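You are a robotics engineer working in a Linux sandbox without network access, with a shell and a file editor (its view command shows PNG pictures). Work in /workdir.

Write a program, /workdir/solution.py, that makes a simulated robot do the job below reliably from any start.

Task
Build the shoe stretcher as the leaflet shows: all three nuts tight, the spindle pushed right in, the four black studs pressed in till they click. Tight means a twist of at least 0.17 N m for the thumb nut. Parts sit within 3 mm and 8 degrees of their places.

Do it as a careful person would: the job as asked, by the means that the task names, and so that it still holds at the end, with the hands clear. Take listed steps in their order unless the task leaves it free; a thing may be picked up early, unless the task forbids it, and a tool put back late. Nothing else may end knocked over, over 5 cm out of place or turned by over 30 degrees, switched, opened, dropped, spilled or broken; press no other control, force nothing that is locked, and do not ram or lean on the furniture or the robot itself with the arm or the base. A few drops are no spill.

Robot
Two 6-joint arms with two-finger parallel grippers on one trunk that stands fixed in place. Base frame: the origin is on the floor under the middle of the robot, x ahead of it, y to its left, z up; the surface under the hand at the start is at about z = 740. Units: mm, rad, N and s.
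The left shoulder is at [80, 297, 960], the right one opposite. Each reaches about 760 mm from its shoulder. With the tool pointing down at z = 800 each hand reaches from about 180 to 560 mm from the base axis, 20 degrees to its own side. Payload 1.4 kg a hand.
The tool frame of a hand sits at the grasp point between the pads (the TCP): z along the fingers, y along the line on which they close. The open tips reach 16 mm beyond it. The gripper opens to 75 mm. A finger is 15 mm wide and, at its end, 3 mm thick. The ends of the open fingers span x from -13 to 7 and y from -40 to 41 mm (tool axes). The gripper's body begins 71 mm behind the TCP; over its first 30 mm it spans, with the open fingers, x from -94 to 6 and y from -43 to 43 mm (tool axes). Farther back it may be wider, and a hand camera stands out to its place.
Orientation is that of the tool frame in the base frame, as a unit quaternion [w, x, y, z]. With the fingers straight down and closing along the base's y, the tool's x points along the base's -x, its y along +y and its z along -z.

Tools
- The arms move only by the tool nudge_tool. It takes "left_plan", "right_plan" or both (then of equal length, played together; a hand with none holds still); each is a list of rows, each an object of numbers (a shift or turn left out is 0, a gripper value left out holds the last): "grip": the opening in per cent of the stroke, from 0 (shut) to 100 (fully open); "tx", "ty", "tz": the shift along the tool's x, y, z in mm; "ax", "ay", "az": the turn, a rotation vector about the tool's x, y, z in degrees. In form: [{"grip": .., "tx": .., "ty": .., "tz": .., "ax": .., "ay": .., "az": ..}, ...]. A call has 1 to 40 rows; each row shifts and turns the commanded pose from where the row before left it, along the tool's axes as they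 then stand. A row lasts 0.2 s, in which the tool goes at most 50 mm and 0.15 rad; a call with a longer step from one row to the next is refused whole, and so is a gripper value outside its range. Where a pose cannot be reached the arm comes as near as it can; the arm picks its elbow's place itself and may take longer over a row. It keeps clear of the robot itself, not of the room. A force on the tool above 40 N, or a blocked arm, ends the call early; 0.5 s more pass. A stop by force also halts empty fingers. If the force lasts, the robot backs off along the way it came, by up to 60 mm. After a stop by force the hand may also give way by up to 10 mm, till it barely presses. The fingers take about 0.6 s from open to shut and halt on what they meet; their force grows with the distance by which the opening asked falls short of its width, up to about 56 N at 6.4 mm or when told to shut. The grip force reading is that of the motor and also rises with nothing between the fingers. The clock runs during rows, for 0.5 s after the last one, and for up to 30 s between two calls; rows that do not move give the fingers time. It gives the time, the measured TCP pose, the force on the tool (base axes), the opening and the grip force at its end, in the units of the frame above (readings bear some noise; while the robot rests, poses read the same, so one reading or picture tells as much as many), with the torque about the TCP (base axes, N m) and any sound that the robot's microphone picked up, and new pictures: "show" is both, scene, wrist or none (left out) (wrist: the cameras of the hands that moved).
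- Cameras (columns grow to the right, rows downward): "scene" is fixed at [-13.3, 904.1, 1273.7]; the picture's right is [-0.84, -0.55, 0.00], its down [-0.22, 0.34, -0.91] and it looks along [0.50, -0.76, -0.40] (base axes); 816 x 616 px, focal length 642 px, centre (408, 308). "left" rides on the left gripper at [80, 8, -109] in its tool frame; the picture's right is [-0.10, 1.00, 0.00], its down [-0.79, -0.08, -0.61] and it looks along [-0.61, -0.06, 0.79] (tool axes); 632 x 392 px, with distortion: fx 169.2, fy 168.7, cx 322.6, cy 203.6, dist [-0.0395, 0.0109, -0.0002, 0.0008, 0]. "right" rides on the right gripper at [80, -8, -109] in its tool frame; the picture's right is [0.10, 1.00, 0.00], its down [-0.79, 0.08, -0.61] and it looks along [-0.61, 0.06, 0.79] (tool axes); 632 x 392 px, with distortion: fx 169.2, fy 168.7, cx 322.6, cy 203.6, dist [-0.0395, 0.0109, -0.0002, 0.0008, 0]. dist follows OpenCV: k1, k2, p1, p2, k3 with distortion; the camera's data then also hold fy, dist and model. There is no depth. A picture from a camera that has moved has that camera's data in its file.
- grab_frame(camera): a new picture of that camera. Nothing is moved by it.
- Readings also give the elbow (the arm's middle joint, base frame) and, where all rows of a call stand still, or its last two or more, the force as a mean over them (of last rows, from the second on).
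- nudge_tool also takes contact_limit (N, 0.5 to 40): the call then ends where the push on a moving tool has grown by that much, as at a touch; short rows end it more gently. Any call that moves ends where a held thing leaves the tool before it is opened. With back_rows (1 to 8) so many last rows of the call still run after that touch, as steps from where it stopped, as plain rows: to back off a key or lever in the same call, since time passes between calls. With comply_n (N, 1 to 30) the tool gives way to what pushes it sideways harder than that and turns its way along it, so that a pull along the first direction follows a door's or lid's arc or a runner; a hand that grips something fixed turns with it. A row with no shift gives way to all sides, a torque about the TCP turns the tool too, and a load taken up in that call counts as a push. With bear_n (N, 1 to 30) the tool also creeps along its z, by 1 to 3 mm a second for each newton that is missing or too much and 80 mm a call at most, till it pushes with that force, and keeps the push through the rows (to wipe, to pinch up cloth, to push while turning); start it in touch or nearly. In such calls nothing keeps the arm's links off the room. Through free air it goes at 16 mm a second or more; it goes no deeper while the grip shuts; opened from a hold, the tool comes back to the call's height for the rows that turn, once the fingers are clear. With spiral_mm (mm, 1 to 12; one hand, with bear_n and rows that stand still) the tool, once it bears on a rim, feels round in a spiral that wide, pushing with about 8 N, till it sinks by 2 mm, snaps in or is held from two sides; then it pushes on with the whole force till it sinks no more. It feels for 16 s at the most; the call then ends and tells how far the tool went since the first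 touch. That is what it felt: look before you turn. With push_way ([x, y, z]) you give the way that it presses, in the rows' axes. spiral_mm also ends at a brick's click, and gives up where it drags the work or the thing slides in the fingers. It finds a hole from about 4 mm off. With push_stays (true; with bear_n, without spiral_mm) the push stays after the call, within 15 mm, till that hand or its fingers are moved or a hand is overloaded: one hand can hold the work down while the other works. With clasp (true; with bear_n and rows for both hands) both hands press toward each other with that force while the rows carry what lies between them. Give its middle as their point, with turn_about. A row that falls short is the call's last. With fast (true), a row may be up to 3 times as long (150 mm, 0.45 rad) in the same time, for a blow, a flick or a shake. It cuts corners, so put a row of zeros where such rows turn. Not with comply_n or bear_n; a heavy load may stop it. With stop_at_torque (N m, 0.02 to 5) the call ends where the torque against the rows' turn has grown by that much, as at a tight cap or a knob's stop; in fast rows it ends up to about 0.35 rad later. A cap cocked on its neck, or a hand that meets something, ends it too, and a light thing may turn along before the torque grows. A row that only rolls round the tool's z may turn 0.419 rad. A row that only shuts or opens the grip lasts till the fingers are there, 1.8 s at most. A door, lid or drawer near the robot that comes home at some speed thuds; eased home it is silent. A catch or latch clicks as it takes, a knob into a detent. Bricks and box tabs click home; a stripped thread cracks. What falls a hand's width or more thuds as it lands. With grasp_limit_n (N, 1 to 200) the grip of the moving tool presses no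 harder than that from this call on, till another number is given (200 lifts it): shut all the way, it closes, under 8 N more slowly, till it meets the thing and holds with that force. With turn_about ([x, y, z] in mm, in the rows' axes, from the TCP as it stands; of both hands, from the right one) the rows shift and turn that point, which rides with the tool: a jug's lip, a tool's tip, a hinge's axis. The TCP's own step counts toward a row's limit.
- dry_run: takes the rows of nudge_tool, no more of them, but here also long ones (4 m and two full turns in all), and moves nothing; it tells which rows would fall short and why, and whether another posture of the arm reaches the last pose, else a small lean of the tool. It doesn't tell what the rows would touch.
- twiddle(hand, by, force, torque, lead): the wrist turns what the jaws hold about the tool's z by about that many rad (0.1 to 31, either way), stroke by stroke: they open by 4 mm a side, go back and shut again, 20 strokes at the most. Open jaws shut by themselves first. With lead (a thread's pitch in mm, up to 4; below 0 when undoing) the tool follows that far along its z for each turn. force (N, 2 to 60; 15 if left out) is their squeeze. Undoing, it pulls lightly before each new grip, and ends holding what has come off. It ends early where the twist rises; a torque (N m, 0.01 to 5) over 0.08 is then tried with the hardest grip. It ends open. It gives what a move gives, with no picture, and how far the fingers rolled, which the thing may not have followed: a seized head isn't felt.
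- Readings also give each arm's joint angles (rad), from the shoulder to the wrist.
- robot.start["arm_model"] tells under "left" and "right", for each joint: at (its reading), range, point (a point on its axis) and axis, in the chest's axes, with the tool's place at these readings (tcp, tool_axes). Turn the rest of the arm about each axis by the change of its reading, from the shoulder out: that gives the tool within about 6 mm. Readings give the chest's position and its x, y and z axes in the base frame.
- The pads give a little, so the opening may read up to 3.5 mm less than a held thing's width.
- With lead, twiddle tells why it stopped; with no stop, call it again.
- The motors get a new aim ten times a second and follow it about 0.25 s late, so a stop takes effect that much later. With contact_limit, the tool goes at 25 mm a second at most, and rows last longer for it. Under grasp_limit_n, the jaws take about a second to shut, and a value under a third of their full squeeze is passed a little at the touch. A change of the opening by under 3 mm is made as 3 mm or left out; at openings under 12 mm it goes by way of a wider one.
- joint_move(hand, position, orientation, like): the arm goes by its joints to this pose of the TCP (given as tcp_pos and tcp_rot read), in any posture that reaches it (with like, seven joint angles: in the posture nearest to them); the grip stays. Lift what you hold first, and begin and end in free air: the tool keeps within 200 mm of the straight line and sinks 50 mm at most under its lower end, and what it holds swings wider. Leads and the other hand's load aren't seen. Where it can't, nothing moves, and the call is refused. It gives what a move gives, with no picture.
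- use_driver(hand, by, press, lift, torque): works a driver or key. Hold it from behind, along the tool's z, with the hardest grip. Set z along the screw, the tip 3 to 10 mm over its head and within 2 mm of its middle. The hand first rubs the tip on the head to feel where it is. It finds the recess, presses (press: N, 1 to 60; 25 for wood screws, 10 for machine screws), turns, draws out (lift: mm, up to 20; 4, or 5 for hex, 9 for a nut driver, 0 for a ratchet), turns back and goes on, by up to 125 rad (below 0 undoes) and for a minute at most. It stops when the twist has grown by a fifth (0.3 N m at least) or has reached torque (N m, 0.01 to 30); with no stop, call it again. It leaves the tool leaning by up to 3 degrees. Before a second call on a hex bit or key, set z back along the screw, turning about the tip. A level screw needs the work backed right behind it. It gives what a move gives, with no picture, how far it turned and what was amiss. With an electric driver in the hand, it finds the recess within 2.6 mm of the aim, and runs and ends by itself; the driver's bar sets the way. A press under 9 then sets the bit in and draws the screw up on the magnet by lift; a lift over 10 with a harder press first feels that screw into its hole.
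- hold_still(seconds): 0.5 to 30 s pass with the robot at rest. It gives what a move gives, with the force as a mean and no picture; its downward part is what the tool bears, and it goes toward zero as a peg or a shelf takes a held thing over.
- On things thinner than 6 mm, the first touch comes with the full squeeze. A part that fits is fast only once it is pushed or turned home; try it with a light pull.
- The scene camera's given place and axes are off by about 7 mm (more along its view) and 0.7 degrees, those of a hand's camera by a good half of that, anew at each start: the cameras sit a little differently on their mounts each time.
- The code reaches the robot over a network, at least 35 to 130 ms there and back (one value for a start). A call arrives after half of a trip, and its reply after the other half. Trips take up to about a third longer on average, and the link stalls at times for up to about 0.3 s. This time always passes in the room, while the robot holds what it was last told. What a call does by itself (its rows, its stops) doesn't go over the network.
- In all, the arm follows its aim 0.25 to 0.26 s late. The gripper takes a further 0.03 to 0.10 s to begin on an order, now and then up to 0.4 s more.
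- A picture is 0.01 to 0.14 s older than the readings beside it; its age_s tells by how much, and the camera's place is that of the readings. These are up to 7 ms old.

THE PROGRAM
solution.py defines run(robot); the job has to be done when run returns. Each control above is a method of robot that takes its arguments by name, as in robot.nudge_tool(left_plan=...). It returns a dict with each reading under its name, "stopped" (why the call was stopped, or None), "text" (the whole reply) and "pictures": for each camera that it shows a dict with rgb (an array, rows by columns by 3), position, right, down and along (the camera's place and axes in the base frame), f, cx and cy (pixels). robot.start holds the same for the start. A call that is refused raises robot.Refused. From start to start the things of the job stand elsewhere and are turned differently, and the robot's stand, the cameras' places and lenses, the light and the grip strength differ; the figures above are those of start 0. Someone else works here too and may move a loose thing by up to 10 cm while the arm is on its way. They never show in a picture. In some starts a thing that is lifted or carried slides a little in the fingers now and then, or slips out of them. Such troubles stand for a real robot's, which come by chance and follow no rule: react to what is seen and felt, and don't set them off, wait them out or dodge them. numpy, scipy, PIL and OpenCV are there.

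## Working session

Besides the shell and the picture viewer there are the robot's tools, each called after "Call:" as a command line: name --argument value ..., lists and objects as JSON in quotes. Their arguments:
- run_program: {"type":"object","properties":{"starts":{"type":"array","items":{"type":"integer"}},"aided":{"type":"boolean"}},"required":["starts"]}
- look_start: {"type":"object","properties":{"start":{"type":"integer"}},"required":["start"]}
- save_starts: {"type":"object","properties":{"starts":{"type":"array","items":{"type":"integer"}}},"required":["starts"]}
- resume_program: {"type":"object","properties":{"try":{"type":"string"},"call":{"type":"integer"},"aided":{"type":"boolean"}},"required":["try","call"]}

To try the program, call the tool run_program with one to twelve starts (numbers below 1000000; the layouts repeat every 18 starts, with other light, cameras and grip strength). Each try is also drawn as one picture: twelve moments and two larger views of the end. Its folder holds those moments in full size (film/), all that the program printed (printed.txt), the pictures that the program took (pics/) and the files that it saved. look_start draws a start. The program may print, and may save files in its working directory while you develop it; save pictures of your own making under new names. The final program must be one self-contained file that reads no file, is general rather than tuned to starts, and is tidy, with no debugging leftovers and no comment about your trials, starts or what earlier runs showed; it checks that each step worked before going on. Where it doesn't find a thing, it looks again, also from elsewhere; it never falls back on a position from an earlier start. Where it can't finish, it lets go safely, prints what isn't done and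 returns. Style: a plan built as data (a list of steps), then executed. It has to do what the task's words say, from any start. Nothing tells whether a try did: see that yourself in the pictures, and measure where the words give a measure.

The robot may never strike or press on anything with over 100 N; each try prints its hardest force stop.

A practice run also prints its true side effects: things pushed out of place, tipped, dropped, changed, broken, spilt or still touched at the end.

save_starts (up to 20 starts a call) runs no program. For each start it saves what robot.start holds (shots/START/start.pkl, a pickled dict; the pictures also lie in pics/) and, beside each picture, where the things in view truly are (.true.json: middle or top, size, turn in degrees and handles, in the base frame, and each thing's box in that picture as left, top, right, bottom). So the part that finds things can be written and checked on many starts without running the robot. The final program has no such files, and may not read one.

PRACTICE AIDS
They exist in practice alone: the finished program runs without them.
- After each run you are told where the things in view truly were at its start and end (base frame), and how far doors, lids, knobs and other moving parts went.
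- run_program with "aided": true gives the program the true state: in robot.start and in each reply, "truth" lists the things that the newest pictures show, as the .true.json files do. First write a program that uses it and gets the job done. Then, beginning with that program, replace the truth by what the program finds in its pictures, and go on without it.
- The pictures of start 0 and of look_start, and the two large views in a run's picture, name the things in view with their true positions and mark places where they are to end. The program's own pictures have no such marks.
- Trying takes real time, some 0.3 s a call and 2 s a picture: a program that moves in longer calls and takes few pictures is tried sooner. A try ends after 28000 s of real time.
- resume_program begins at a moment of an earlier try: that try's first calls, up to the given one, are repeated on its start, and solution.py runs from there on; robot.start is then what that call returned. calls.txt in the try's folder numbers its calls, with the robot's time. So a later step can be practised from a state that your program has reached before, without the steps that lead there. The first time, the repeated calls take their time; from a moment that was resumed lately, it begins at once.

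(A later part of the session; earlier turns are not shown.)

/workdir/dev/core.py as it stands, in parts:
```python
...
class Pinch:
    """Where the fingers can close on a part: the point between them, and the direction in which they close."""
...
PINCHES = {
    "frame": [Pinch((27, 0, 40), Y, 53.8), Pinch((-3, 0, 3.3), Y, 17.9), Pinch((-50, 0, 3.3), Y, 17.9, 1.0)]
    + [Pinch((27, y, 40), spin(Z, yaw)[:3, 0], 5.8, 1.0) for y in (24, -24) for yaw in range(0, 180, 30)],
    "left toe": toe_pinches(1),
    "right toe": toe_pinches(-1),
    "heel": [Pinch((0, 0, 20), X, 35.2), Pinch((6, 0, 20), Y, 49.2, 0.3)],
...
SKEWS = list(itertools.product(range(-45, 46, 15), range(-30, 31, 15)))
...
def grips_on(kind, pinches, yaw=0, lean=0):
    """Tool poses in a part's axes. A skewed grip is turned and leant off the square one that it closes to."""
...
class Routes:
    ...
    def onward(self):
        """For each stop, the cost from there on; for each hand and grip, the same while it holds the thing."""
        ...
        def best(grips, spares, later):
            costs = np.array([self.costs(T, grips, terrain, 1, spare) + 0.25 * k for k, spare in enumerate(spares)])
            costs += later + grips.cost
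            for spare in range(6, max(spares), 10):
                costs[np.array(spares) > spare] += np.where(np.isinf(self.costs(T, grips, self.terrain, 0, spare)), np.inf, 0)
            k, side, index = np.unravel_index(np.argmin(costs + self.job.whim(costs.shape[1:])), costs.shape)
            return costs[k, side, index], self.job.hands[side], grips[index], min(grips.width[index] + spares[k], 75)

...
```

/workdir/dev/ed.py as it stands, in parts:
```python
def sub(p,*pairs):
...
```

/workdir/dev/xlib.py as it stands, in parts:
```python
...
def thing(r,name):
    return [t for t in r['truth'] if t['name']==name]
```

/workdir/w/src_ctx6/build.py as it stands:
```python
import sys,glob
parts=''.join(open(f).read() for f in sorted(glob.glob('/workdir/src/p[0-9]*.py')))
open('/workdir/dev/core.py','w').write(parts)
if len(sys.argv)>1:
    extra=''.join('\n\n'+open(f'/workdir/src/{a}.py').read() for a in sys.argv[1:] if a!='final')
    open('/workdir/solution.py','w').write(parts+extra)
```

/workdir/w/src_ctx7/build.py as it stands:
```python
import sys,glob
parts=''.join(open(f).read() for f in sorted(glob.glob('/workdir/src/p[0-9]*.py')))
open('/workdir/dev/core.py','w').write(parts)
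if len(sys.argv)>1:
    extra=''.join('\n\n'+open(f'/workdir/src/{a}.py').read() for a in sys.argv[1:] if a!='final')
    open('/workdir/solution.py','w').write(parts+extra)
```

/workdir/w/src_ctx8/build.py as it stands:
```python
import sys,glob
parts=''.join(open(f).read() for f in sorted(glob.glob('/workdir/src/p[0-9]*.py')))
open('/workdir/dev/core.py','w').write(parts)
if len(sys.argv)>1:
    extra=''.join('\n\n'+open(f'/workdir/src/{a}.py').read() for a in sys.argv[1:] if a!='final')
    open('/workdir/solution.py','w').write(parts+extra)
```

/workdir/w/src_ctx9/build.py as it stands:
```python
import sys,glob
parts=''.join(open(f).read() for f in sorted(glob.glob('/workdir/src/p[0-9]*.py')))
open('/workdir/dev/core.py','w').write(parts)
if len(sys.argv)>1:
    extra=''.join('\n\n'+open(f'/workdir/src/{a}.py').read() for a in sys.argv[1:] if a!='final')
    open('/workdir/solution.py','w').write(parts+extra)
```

```bash
cd /workdir; cat dev/plan1.py; cat src/hook.py
```

```text
from cstat import *
import glob,json,sys
def layout(s):
    out=[]
    fs=glob.glob(f'/workdir/shots/{s}/pics/*.true.json')
    ds=[json.load(open(f)) for f in fs]; ds=[d if isinstance(d,list) else d['things'] for d in ds]
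    if s<12: ds.append(alltruth(load(f'018_start{s}')))
    for d in ds:
        for t in d:
            if not any(u['name']==t['name'] and np.linalg.norm(np.subtract(u['centre'],t['centre']))<5 for u in out): out.append(t)
    return out
log=load('018_start0'); st=log[0][2]; del log
def make(s):
    b=Builder(type('R',(),{'start':st})); w=b.world; L=layout(s)
    seed(w,[t for t in L if t['name'] not in('pressure stud','link plate','spindle')])
    for h in ('board','rack'):
        H=w.named(h)[0]
        for k,T in HOLDERS[h]: Thing(w,k,H.pose()@T,scatter(.1,.1),H)
    lf=[flat(*t['centre'][:2],t['yaw'])@shift(y=-96) for t in L if t['name']=='leaflet']+([pickle.load(open(f'../w/site{s}.pkl','rb'))[1]] if s<12 else [])
    if lf: Thing(w,'leaflet',lf[0]@shift(y=-8),scatter(0,0))
    else: print('noleaf',s)
    b.table=pickle.load(open(f'../w/site{s}.pkl','rb'))[0] if s<12 else room_in((MAP_POINTS[...,0]>170)&(np.abs(MAP_POINTS[...,1]+50)<480))
    return b
class Sim:
    pass
def fake(b):
    out=[]
    def move(hand,goal,opening=None):
        if not hasattr(hand,'at'): hand.at=tool_pose((330,300*hand.side,900))
        hand.pose=lambda:hand.at
        p=hand.path_to(goal,b.terrain(hand.load),opening or hand.opening,False); q=arm_joints(hand.side,np.array(p))
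        bad=np.maximum(JOINT_LOW-q,q-JOINT_HIGH).max()
        if bad>0: out.append(f'!path{bad:.2f}')
        hand.at=goal
        if opening: hand.opening=opening
    def take(find,goals):
        t=find(); r=Routes(b,t,goals()); h,g,o=r.first(); T=t.pose()@g.tool
        move(h,b.above(h,T),o); h.at=shift(z=22)@T; t.place(h.at@inverse(g.square),scatter(1,1),h); h.load=t; h.fits=g.fits; h.opening=g.width-1
        sk=gap_between(g.tool,g.square)[1]
        out.append(f'{t.kind[:5]}:{h.name[0]}{np.degrees(np.arccos(-T[2,2]+1e-12*T[2,2])):.0f}'+(f'~{sk:.0f}' if sk>1 else '')+(f'o{o-g.width:.0f}' if o-g.width<15 else ''))
        return h
    def set_down(h,T):
        t=h.load; move(h,shift(z=15)@T@inverse(t.local)); h.load=None; t.place(T,scatter(1,1)); h.at=shift(z=35)@h.at; out.append(f'>({T[0,3]:.0f},{T[1,3]:.0f},{yaw_of(T):.0f})')
    b.take,b.set_down,b.complete=take,set_down,lambda:None
    def put(seat):
        h,twin=b.bring_to(seat,[shift(-195),shift(-88)] if seat.kind=='spindle' else [shift(z=seat.release)]); t=h.load
        T=b.spot(seat)@(shift(-195,0,20) if seat.kind=='spindle' else shift(z=seat.entry+15))@twin@inverse(t.local); move(h,T)
        h.load=None; t.place(b.spot(seat)@twin,scatter(1,1),b.frame())
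        if seat.kind=='nut': out.append('s%.0f'%np.ptp(b.stroke_for(seat)[1]))
    return out,put
if __name__=='__main__':
  for s in map(int,sys.argv[1:]):
    t0=time.time(); b=make(s); out,put=fake(b)
    for name,op,*a in PLAN[1:]:
        try:
            put(*a) if a else op(b)
        except Trouble as e:
            out.append(f'!!{e}')
            for h in b.hands: h.load=None
    print(s,f'{time.time()-t0:.0f}s',' '.join(out),flush=True)
TR=open('trace.txt','a',buffering=1)
def tr(*a): print(*a,file=TR)
class Tap:
    def __init__(s,robot):
        s.robot=robot; s.start=robot.start; s.Refused=robot.Refused; s.n=0; s.last=robot.start; s.truth=list(robot.start.get('truth',[])); s.replay=getattr(robot,'__dict__',{}).get('replay')
        s.f=None if s.replay else open('log.pk','wb'); s.dump('start',{},robot.start)
    def dump(s,name,k,r):
        if s.f:
            r=dict(r); r['pictures']={c:{**p,'rgb':cv2.imencode('.png',np.asarray(p['rgb']),[16,1])[1]} for c,p in (r.get('pictures') or {}).items()}
            pickle.dump((s.n,name,k,r),s.f); s.f.flush()
    def __getattr__(s,name):
        def f(**k):
            try: r=getattr(s.robot,name)(**k)
            except s.Refused as e:
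                s.n+=1; tr(f'#{s.n} REFUSED',name,e); s.dump(name,k,{'refused':str(e)}); raise
            s.n+=1; s.dump(name,k,r)
            if time.time()-T0>WALL and not s.replay: print('WALL LIMIT at',s.n); tr('WALL LIMIT'); raise Stop()
            if 'left_tcp_pos' in r: s.last=r
            if r.get('truth'): s.truth=r['truth']
            ex=[l for l in r['text'].split('\n') if l.strip() and not any(l.startswith(k) for k in ['t:','left_','right_','chest','left joints allow','right joints allow'])]
            if ex and name!='grab_frame': tr('#%d'%s.n,name,' | '.join(ex)[:200])
            return r
        return f
def N(b): return '#%d'%(b.hands[0].robot.n if hasattr(b,'hands') else b.robot.n)
def wrap(cls,name,before=None,after=None):
    old=getattr(cls,name)
    def f(s,*a,**k):
        if before: before(s,*a,**k)
        r=old(s,*a,**k)
        if after: after(s,r,*a,**k)
        return r
    setattr(cls,name,f)
def overlay(h,view):
    w=h.world
    if os.environ.get('NOV'): return
    os.makedirs('v',exist_ok=True)
    cv2.imwrite('v/%04d.jpg'%h.robot.n,drawview(view,[(t.shape,t.pose()) for t in w.things if t.kind!='leaflet' and norm(t.middle()-view.pose[:3,3])<600],2,[b for a in w.arms for b in a.bodies()])[:560],[1,88])
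def hstate(h): return f'F{h.force.round()} Mz{h.torque[2]:.2f} w{h.opening:.1f} lag{h.aim[:3,3]-h.reading[:3,3]}'
VIEWS=bool(os.environ.get('VIEWS'))
def miss(h,t):
    c=[u for u in h.robot.truth if NAMES.get(u['name'])==t.kind]
    if not c or t is not h.load: return ''
    u=min(c,key=lambda u:norm(t.middle()-u['centre'])); T=t.pose()
    return ' (dz%.0f tilt%.0f/%.0f)'%(t.middle()[2]-u['centre'][2],np.arccos(min(abs(T[2,2]),1))/DEG if t.kind!='spindle' else np.arcsin(T[2,0])/DEG,u['tilt'])
def _looked(h,r,*wanted):
    tr(N(h),' look',h.name[0],' '.join(f'{t.kind}:{str(o)[0]}{t.score:.2f}'+miss(h,t) for t,o in zip(wanted,r)))
    if VIEWS or False in r: overlay(h,h.view)
wrap(Hand,'look',after=_looked)
def _observed(w,r,arm,view,kinds,fallen=False,area=None):
    tr(N(arm),' observe',kinds if len(kinds)<5 else 'all',fallen,' '.join(f'{t.kind[:5]}{t.score:.2f}' for t in w.things if t.kind in kinds and not t.holder))
    if VIEWS or len(kinds)<5: overlay(arm,view)
wrap(World,'observe',after=_observed)
def _chose(w,r,arm,view,t,poses,doubt,*a):
    tr(N(arm),' choose',t.kind,r,'%.2f'%t.score,'moved',move_of(inverse(poses[0])@t.pose())/np.repeat([DEG,1],3))
    if VIEWS or not r: overlay(arm,view)
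wrap(World,'choose',after=_chose)
wrap(World,'lose',before=lambda w,t:tr(N(w.arms[0]),' LOST',t.kind,show(t.pose())))
wrap(Routes,'first',after=lambda s,r:tr(N(r[0]),'plan',s.thing.kind,show(s.thing.pose()),r[0].name,showtool(s.thing.pose()@r[1].tool),'skew%.0f'%gap_between(r[1].tool,r[1].square)[1],'w%.0f o%.0f'%(r[1].width,r[2])))
wrap(Bench,'grasp',after=lambda b,r,h,t,g:tr(N(b),' grasped',t.kind,hstate(h),'off',(inverse(t.pose()@g.tool)@h.pose())[:3,3]))
wrap(Bench,'set_down',before=lambda b,h,T:tr(N(b),' set_down',h.load.kind,show(T)))
wrap(Bench,'choose_site',after=lambda b,r:tr(N(b),' site',show(r)))
wrap(Builder,'leave',after=lambda b,r,h,s,tw:tr(N(b),' left',s.kind,r,b.offset(b.occupant(s),s) if b.occupant(s) else None,'frame',show(b.frame().pose())))
wrap(Builder,'tap',after=lambda b,r,s:tr(N(b),' tapped',s.kind,r))
def _eased(h,r,goal,pace):
    b,seat=CUR.get('b'),CUR.get('seat')
    if seat and h.opening<2: tr(N(h),'  tip',carry(inverse(b.spot(seat)),carry(h.pose(),Z*16))-Z*SHAPES[seat.kind].vertices[:,2].max(),hstate(h))
wrap(Hand,'ease',after=_eased)
CUR={}
def _drove(h,r,aims,pace,opening=None,**k):
    b,seat=CUR.get('b'),CUR.get('seat')
    if pace<35 and seat and b.world.named('frame') and (h.load or (seat.kind=='nut' and 15<h.opening<25)):
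        t=h.load or next((t for t in b.frame().riders() if t.kind==seat.kind and norm(b.offset(t,seat)[:2])<5),None)
        if t and t.kind==seat.kind and (norm(b.offset(t,seat)[:2])<15 or t.kind=='spindle'): tr(N(h),'   ',hstate(h),'off',b.offset(t,seat),'yaw%.0f'%yaw_of(h.pose()@DOWN))
wrap(Hand,'drive',after=_drove)
class _P(pickle.Pickler):
    def persistent_id(s,o):
        if isinstance(o,Tap): return ('robot',)
        if isinstance(o,Shape):
            for k,v in SHAPES.items():
                if v is o: return ('shape',k)
        if isinstance(o,View): return ('none',)
        if isinstance(o,type) and globals().get(o.__name__) is o and o.__module__==Thing.__module__: return ('cls',o.__name__)
class _U(pickle.Unpickler):
    def persistent_load(s,p): return {'robot':lambda:s.robot,'shape':lambda:SHAPES[p[1]],'none':lambda:None,'cls':lambda:globals()[p[1]]}[p[0]]()
def _key(r): return '/workdir/w/ck/%.1f_%.1f_%.1f.pkl'%(r['t'],sum(r['left_tcp_pos']),sum(r['right_tcp_pos']))
def unpack(tap,name):
    u=_U(open(name,'rb')); u.robot=tap; tap.n,number,attempt,b=u.load(); return number,attempt,b
def carry_out(builder,name,operation,*details,first=0):
    tap=builder.hands[0].robot; CUR.update(b=builder,seat=details[0] if details else None)
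    for builder.setbacks in range(first,ATTEMPTS):
        number=[s[0] for s in PLAN].index(name)
        tr(f'=== #{tap.n} t{tap.last["t"]:.0f} cpu{time.process_time():.0f}',name,builder.setbacks)
        if not tap.replay:
            os.makedirs('ck',exist_ok=True)
            for fn in (_key(tap.last),'ck/%04d.pkl'%tap.n):
                with open(fn,'wb') as f: _P(f).dump((tap.n,number,builder.setbacks,builder))
        try:
            if builder.setbacks: builder.recover()
            operation(builder,*details); return True
        except (Trouble, ArithmeticError, LookupError, ValueError) as trouble:
            if not isinstance(trouble,Trouble):
                import traceback; tr('CRASH',traceback.format_exc()); print('CRASH')
            tr(N(builder),'SETBACK',trouble); print(N(builder),name,':',trouble)
    return False
def run(robot,ck=None):
    try: run_(robot,ck)
    except Stop: pass
    import resource; print('rss',resource.getrusage(resource.RUSAGE_SELF).ru_maxrss//1024,'wall',round(time.time()-T0))
def run_(robot,ck=None):
    tap=Tap(robot); number=attempt=0
    if not ck and tap.start['t']:
        num=lambda n:np.array(os.path.basename(n)[:-4].split('_'),float)
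        ck='/workdir/w/ck/'+min(os.listdir('/workdir/w/ck'),key=lambda n:np.abs(num(n)-num(_key(tap.start))).sum()); print('restored',ck[14:],_key(tap.start)[14:])
    if ck: number,attempt,builder=unpack(tap,ck)
    else: builder=Builder(tap)
    if START>=1000 and START<2000 and not ck: return drop_test(builder,tap)
    if START>=2000 and START<3000 and not ck: return far_test(builder,tap)
    for step in PLAN[number:STOP_AT]:
        if not carry_out(builder,*step,first=attempt): print('NOT DONE from',step[0]); break
        attempt=0
    else: print('ALL DONE')
    builder.withdraw(); print('t',tap.last['t'],'calls',tap.n,'cpu',round(time.process_time()))
STOP_AT=None; T0=time.time(); WALL=3300
class Stop(BaseException): pass
try: START=int(os.getcwd().split('_start')[-1])
except ValueError: START=-1
def far_test(b,tap):
    PLAN.append(('far',None)); carry_out(b,*PLAN[0])
    far=lambda:[t for t in b.world.things if t.kind in PARTS[1:] and not t.holder and min(norm((t.middle()-arm_base(s))[:2]) for s in (1,-1))>590]
    def fetch(b):
        b.put_away(); b.complete()
        while far():
            t=far()[0]; b.bring(lambda:b.nearest(t.kind,t.middle()),list); print('fetched',t.kind,tap.n); b.complete()
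    print('ok' if carry_out(b,'far',fetch) else 'FAILED'); b.withdraw()
DROPS=[['link','stud','left toe','nut','wedge'],['spindle','nut','right toe','stud','link'],['heel','stud','bearing','link','left toe','nut']]
def drop_test(b,tap):
    b.survey(); CUR.update(b=b,seat=None); rng=np.random.default_rng(START)
    for kind in DROPS[START%3]:
        tr(f'=== #{tap.n} t{tap.last["t"]:.0f} drop',kind); b.setbacks=0
        try:
            goal=lambda:[[flat(x,y,yaw,TABLE+40)] for x,y in((380,150),(380,-150)) for yaw in range(0,360,60)]
            h,g=b.bring(lambda:b.nearest(kind,np.array([350,0,740])),goal)
            stops=Routes(b,h.load,[]).stops; spot=stops[0][:3,3]; T=h.pose(); T[:3,3]=(*spot[:2],TABLE+65)
            T=T@spin(Y,rng.uniform(-25,25))@spin(X,rng.uniform(-15,15))
            b.move(h,T); h.drive([shift(*rng.normal(size=2)*12)@h.aim],40,h.opening+20)
            if h.load: h.drop()
        except Trouble as e: tr(N(b),'SETBACK',e)
        for b.setbacks in (1,2):
            with open('ck/%04d.pkl'%tap.n,'wb') as f: _P(f).dump((tap.n,0,0,b))
            try:
                b.recover(); lost=list(b.world.lost)
                b.complete(); t=b.nearest(kind,lost[0] if lost else np.array([350,0,740])); tr(N(b),'FOUND',kind,show(t.pose()),[(u['centre'],u['tilt']) for u in tap.truth if NAMES.get(u['name'])==kind])
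                h,g=b.bring(lambda:b.nearest(kind,t.middle()),goal); tr(N(b),'RECOVERED',kind); print('recovered',kind)
                if kind=='stud': b.move(h,flat(300,-420*h.side*-1,0,TABLE+5)@inverse(h.load.local)); t=h.load; b.let_go(h,10); b.world.forget(t); COUNTS[kind]-=1
                else: b.put_away()
                break
            except Trouble as e:
                tr(N(b),'SETBACK',e); print(kind,e)
                if 'not found' in str(e): COUNTS[kind]-=1; b.world.lost.clear(); break
    b.withdraw()
os.makedirs('ck',exist_ok=True)
```

```bash
cd /workdir; cat dev/ed.py; cat dev/ins.sh; ls runs | tail -30; df -h /workdir | tail -1
```

```text
def sub(p,*pairs):
    p='/workdir/src/'+p+'.py'*(not p.endswith('.py')); s=open(p).read()
    for a,b in pairs:
        if isinstance(a,tuple):
            i=s.index(a[0]); j=s.index(a[1],i) if a[1] else len(s); s=s[:i]+b+s[j:]
        else:
            assert s.count(a)==1,(p,a,s.count(a)); s=s.replace(a,b)
    open(p,'w').write(s)
# ins.sh batch from-word to-word starts...
b=$1; f=$2; t=$3; shift 3
for s in $@; do echo -n "== $s"; awk -v f="$f" -v t="$t" '$0~"=== .*"f{p=1} $0~"=== .*"t{p=0} p' /workdir/runs/${b}_start$s/trace.txt | grep -E "===|off \[|tip|SETB|SPIRAL|tapped|heard|stopped" | grep -v grasped | sed -E 's/Mz[^ ]+ //; s/ +/ /g; s/w[0-9.]+ //; s/yaw.*//; s/lag\[[^]]*\]//' | awk '/===/{printf "\n %s %s %s:", $7,$8,$NF; next} /off/{n=split($0,a,"off"); printf "%s", a[2]; next} {printf " <%s>", $0}' | sed -E 's/\[ /[/g; s/ \]/]/g; s/  +/ /g' | cut -c1-${W:-700}; echo; done
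022_start14
022_start17
022_start3
022_start4
022_start5
022_start9
023_start22
023_start25
023_start26
023_start28
023_start29
023_start30
023_start31
023_start33
023_start34
023_start35
024_start25
025_start25
026_start2003
026_start2005
026_start2006
026_start2010
026_start2011
026_start2016
026_start2023
026_start2024
026_start2028
026_start2034
026_start2041
026_start2046
/dev/vda        252G  6.3G   75G   8% /
```

```bash
cd /workdir; export OMP_NUM_THREADS=1 OPENBLAS_NUM_THREADS=1
cat > w/e1.py <<'EOF'
from ed import sub
sub('p6_plan',
('''    """Where the fingers can close on a part: the point between them, and the direction in which they close."""
    point: tuple
    across: np.ndarray
    width: float
    cost: float = 0.0
    fits: bool = True
''','''    """Where the fingers can close on a part: the point between them, and the direction in which they close.
    Held so, the part may fit into its seat. Near an end of the part, the fingers have to close squarely."""
    point: tuple
    across: np.ndarray
    width: float
    cost: float = 0.0
    fits: bool = True
    at_end: bool = False
'''),
('''    return [Pinch((-53, 1.2 * side, 13), Y, 25.4), Pinch((-60, 0.8 * side, 14), Y, 24.6, 0.5),
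            Pinch((-9, 4.3 * side, 25), Y, 27.7, 0.8, False), Pinch((22, -0.5 * side, 17), Y, 40.7, 0.4, False),
            Pinch((44, -4 * side, 11), Y, 33.8, 1.5, False), Pinch((-30, -6 * side, 18.3), Z, 36.7, 0.8, False),
            Pinch((14, -8 * side, 16), Z, 32.3, 0.5, False)]
''','''    return [Pinch((-53, 1.2 * side, 13), Y, 25.4, at_end=True), Pinch((-60, 0.8 * side, 14), Y, 24.6, 0.5, at_end=True),
            Pinch((-9, 4.3 * side, 25), Y, 27.7, 0.8, False), Pinch((22, -0.5 * side, 17), Y, 40.7, 0.4, False),
            Pinch((-30, -6 * side, 18.3), Z, 36.7, 0.8, False), Pinch((14, -8 * side, 16), Z, 32.3, 0.5, False)]
'''),
('''                options += [best(grips_on(self.thing.kind, PINCHES[self.thing.kind], *skew), (50, 30), self.onward[1])
                            for skew in SKEWS]
''','''                pinches = [pinch for pinch in PINCHES[self.thing.kind] if not pinch.at_end]
                options += [best(grips_on(self.thing.kind, pinches, *skew), (50, 30), self.onward[1]) for skew in SKEWS]
'''))
EOF
cd dev; PYTHONPATH=. python ../w/e1.py; cd ../src; python build.py lab hook; cd ../dev; (python plan1.py 0 7 & python plan1.py 8 12; wait) 2>&1 | cut -c1-420
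```

```text
Traceback (most recent call last):
  File "/workdir/dev/plan1.py", line 56, in <module>
    put(*a) if a else op(b)
    ~~~^^^^
  File "/workdir/dev/plan1.py", line 46, in put
    h,twin=b.bring_to(seat,[shift(-195),shift(-88)] if seat.kind=='spindle' else [shift(z=seat.release)]); t=h.load
           ~~~~~~~~~~^^^^^^^^^^^^^^^^^^^^^^^^^^^^^^^^^^^^^^^^^^^^^^^^^^^^^^^^^^^^^^^^^^^^^^^^^^^^^^^^^^^^
  File "<string>", line 1957, in bring_to
  File "<string>", line 1757, in bring
  File "/workdir/dev/plan1.py", line 37, in take
    t=find(); r=Routes(b,t,goals()); h,g,o=r.first(); T=t.pose()@g.tool
                                           ~~~~~~~^^
  File "<string>", line 1362, in first
  File "<string>", line 1351, in best
ValueError: operands could not be broadcast together with shapes (2,549) (392,) 
Traceback (most recent call last):
  File "/workdir/dev/plan1.py", line 56, in <module>
    put(*a) if a else op(b)
    ~~~^^^^
  File "/workdir/dev/plan1.py", line 46, in put
    h,twin=b.bring_to(seat,[shift(-195),shift(-88)] if seat.kind=='spindle' else [shift(z=seat.release)]); t=h.load
           ~~~~~~~~~~^^^^^^^^^^^^^^^^^^^^^^^^^^^^^^^^^^^^^^^^^^^^^^^^^^^^^^^^^^^^^^^^^^^^^^^^^^^^^^^^^^^^
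  File "<string>", line 1957, in bring_to
  File "<string>", line 1757, in bring
  File "/workdir/dev/plan1.py", line 37, in take
    t=find(); r=Routes(b,t,goals()); h,g,o=r.first(); T=t.pose()@g.tool
                                           ~~~~~~~^^
  File "<string>", line 1362, in first
  File "<string>", line 1351, in best
ValueError: operands could not be broadcast together with shapes (2,549) (392,) 
```

```bash
cd /workdir; export OMP_NUM_THREADS=1 OPENBLAS_NUM_THREADS=1
cat > w/e1.py <<'EOF'
from ed import sub
sub('p6_plan',
('''                pinches = [pinch for pinch in PINCHES[self.thing.kind] if not pinch.at_end]
                options += [best(grips_on(self.thing.kind, pinches, *skew), (50, 30), self.onward[1]) for skew in SKEWS]
''','''                options += [best(grips_on(self.thing.kind, PINCHES[self.thing.kind], *skew), (50, 30), self.onward[1])
                            for skew in SKEWS]
'''),
('''        grips += [(tools[k], square[k]''','''        costs += pinch.at_end * (abs(yaw) + abs(lean))
        grips += [(tools[k], square[k]'''))
EOF
cd dev; PYTHONPATH=. python ../w/e1.py; cd ../src; python build.py lab hook; cd ../dev; (python plan1.py 0 7 & python plan1.py 8 12; wait) 2>&1 | cut -c1-420
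```

```text
8 47s beari:l0 >(420,250,0) heel:l10 >(420,330,0) frame:l0 >(420,70,-90) right:r0 left :r52~43 >(529,-140,90) left :r10 wedge:l0 >(490,250,90) wedge:l0 beari:l0 heel:l0 link:l20o11 nut:r30 s200 nut:r10 s200 nut:r30 s200 spind:l31 stud:r0 stud:r0 stud:r0 stud:r0
Traceback (most recent call last):
  File "/workdir/dev/plan1.py", line 53, in <module>
    t0=time.time(); b=make(s); out,put=fake(b)
                      ~~~~^^^
  File "/workdir/dev/plan1.py", line 17, in make
    H=w.named(h)[0]
      ~~~~~~~~~~^^^
IndexError: list index out of range
0 52s frame:l0 >(380,120,-90) right:r10 >(510,-230,120) right:r10 left :r25~15 >(501,-0,-90) left :l10 wedge:l0 >(490,220,90) wedge:l0 beari:l52~28 >(490,220,0) beari:l0 heel:l0 link:l20o11 nut:r0 s200 nut:r10 s200 nut:r0 >(400,-90,120) nut:l0 s200 spind:l30 stud:r0 stud:r0 stud:r0 stud:r0
7 41s frame:r10 >(360,-10,-90) right:r0 left :r18~23 >(449,-260,90) left :r0 wedge:l0 >(370,220,60) wedge:l10 beari:l56~20 >(370,220,30) beari:l0 heel:r20 link:l10 nut:r0 s200 nut:r0 s200 nut:r0 s200 spind:l15 stud:r0 stud:r0 stud:r0 stud:r0
```

```bash
cd /workdir/src; sed -i 's/WALL=3300/WALL=4500/' hook.py; python build.py lab hook; cp -r /workdir/src /workdir/w/src_ctx11a
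```

```text
(no output)
```

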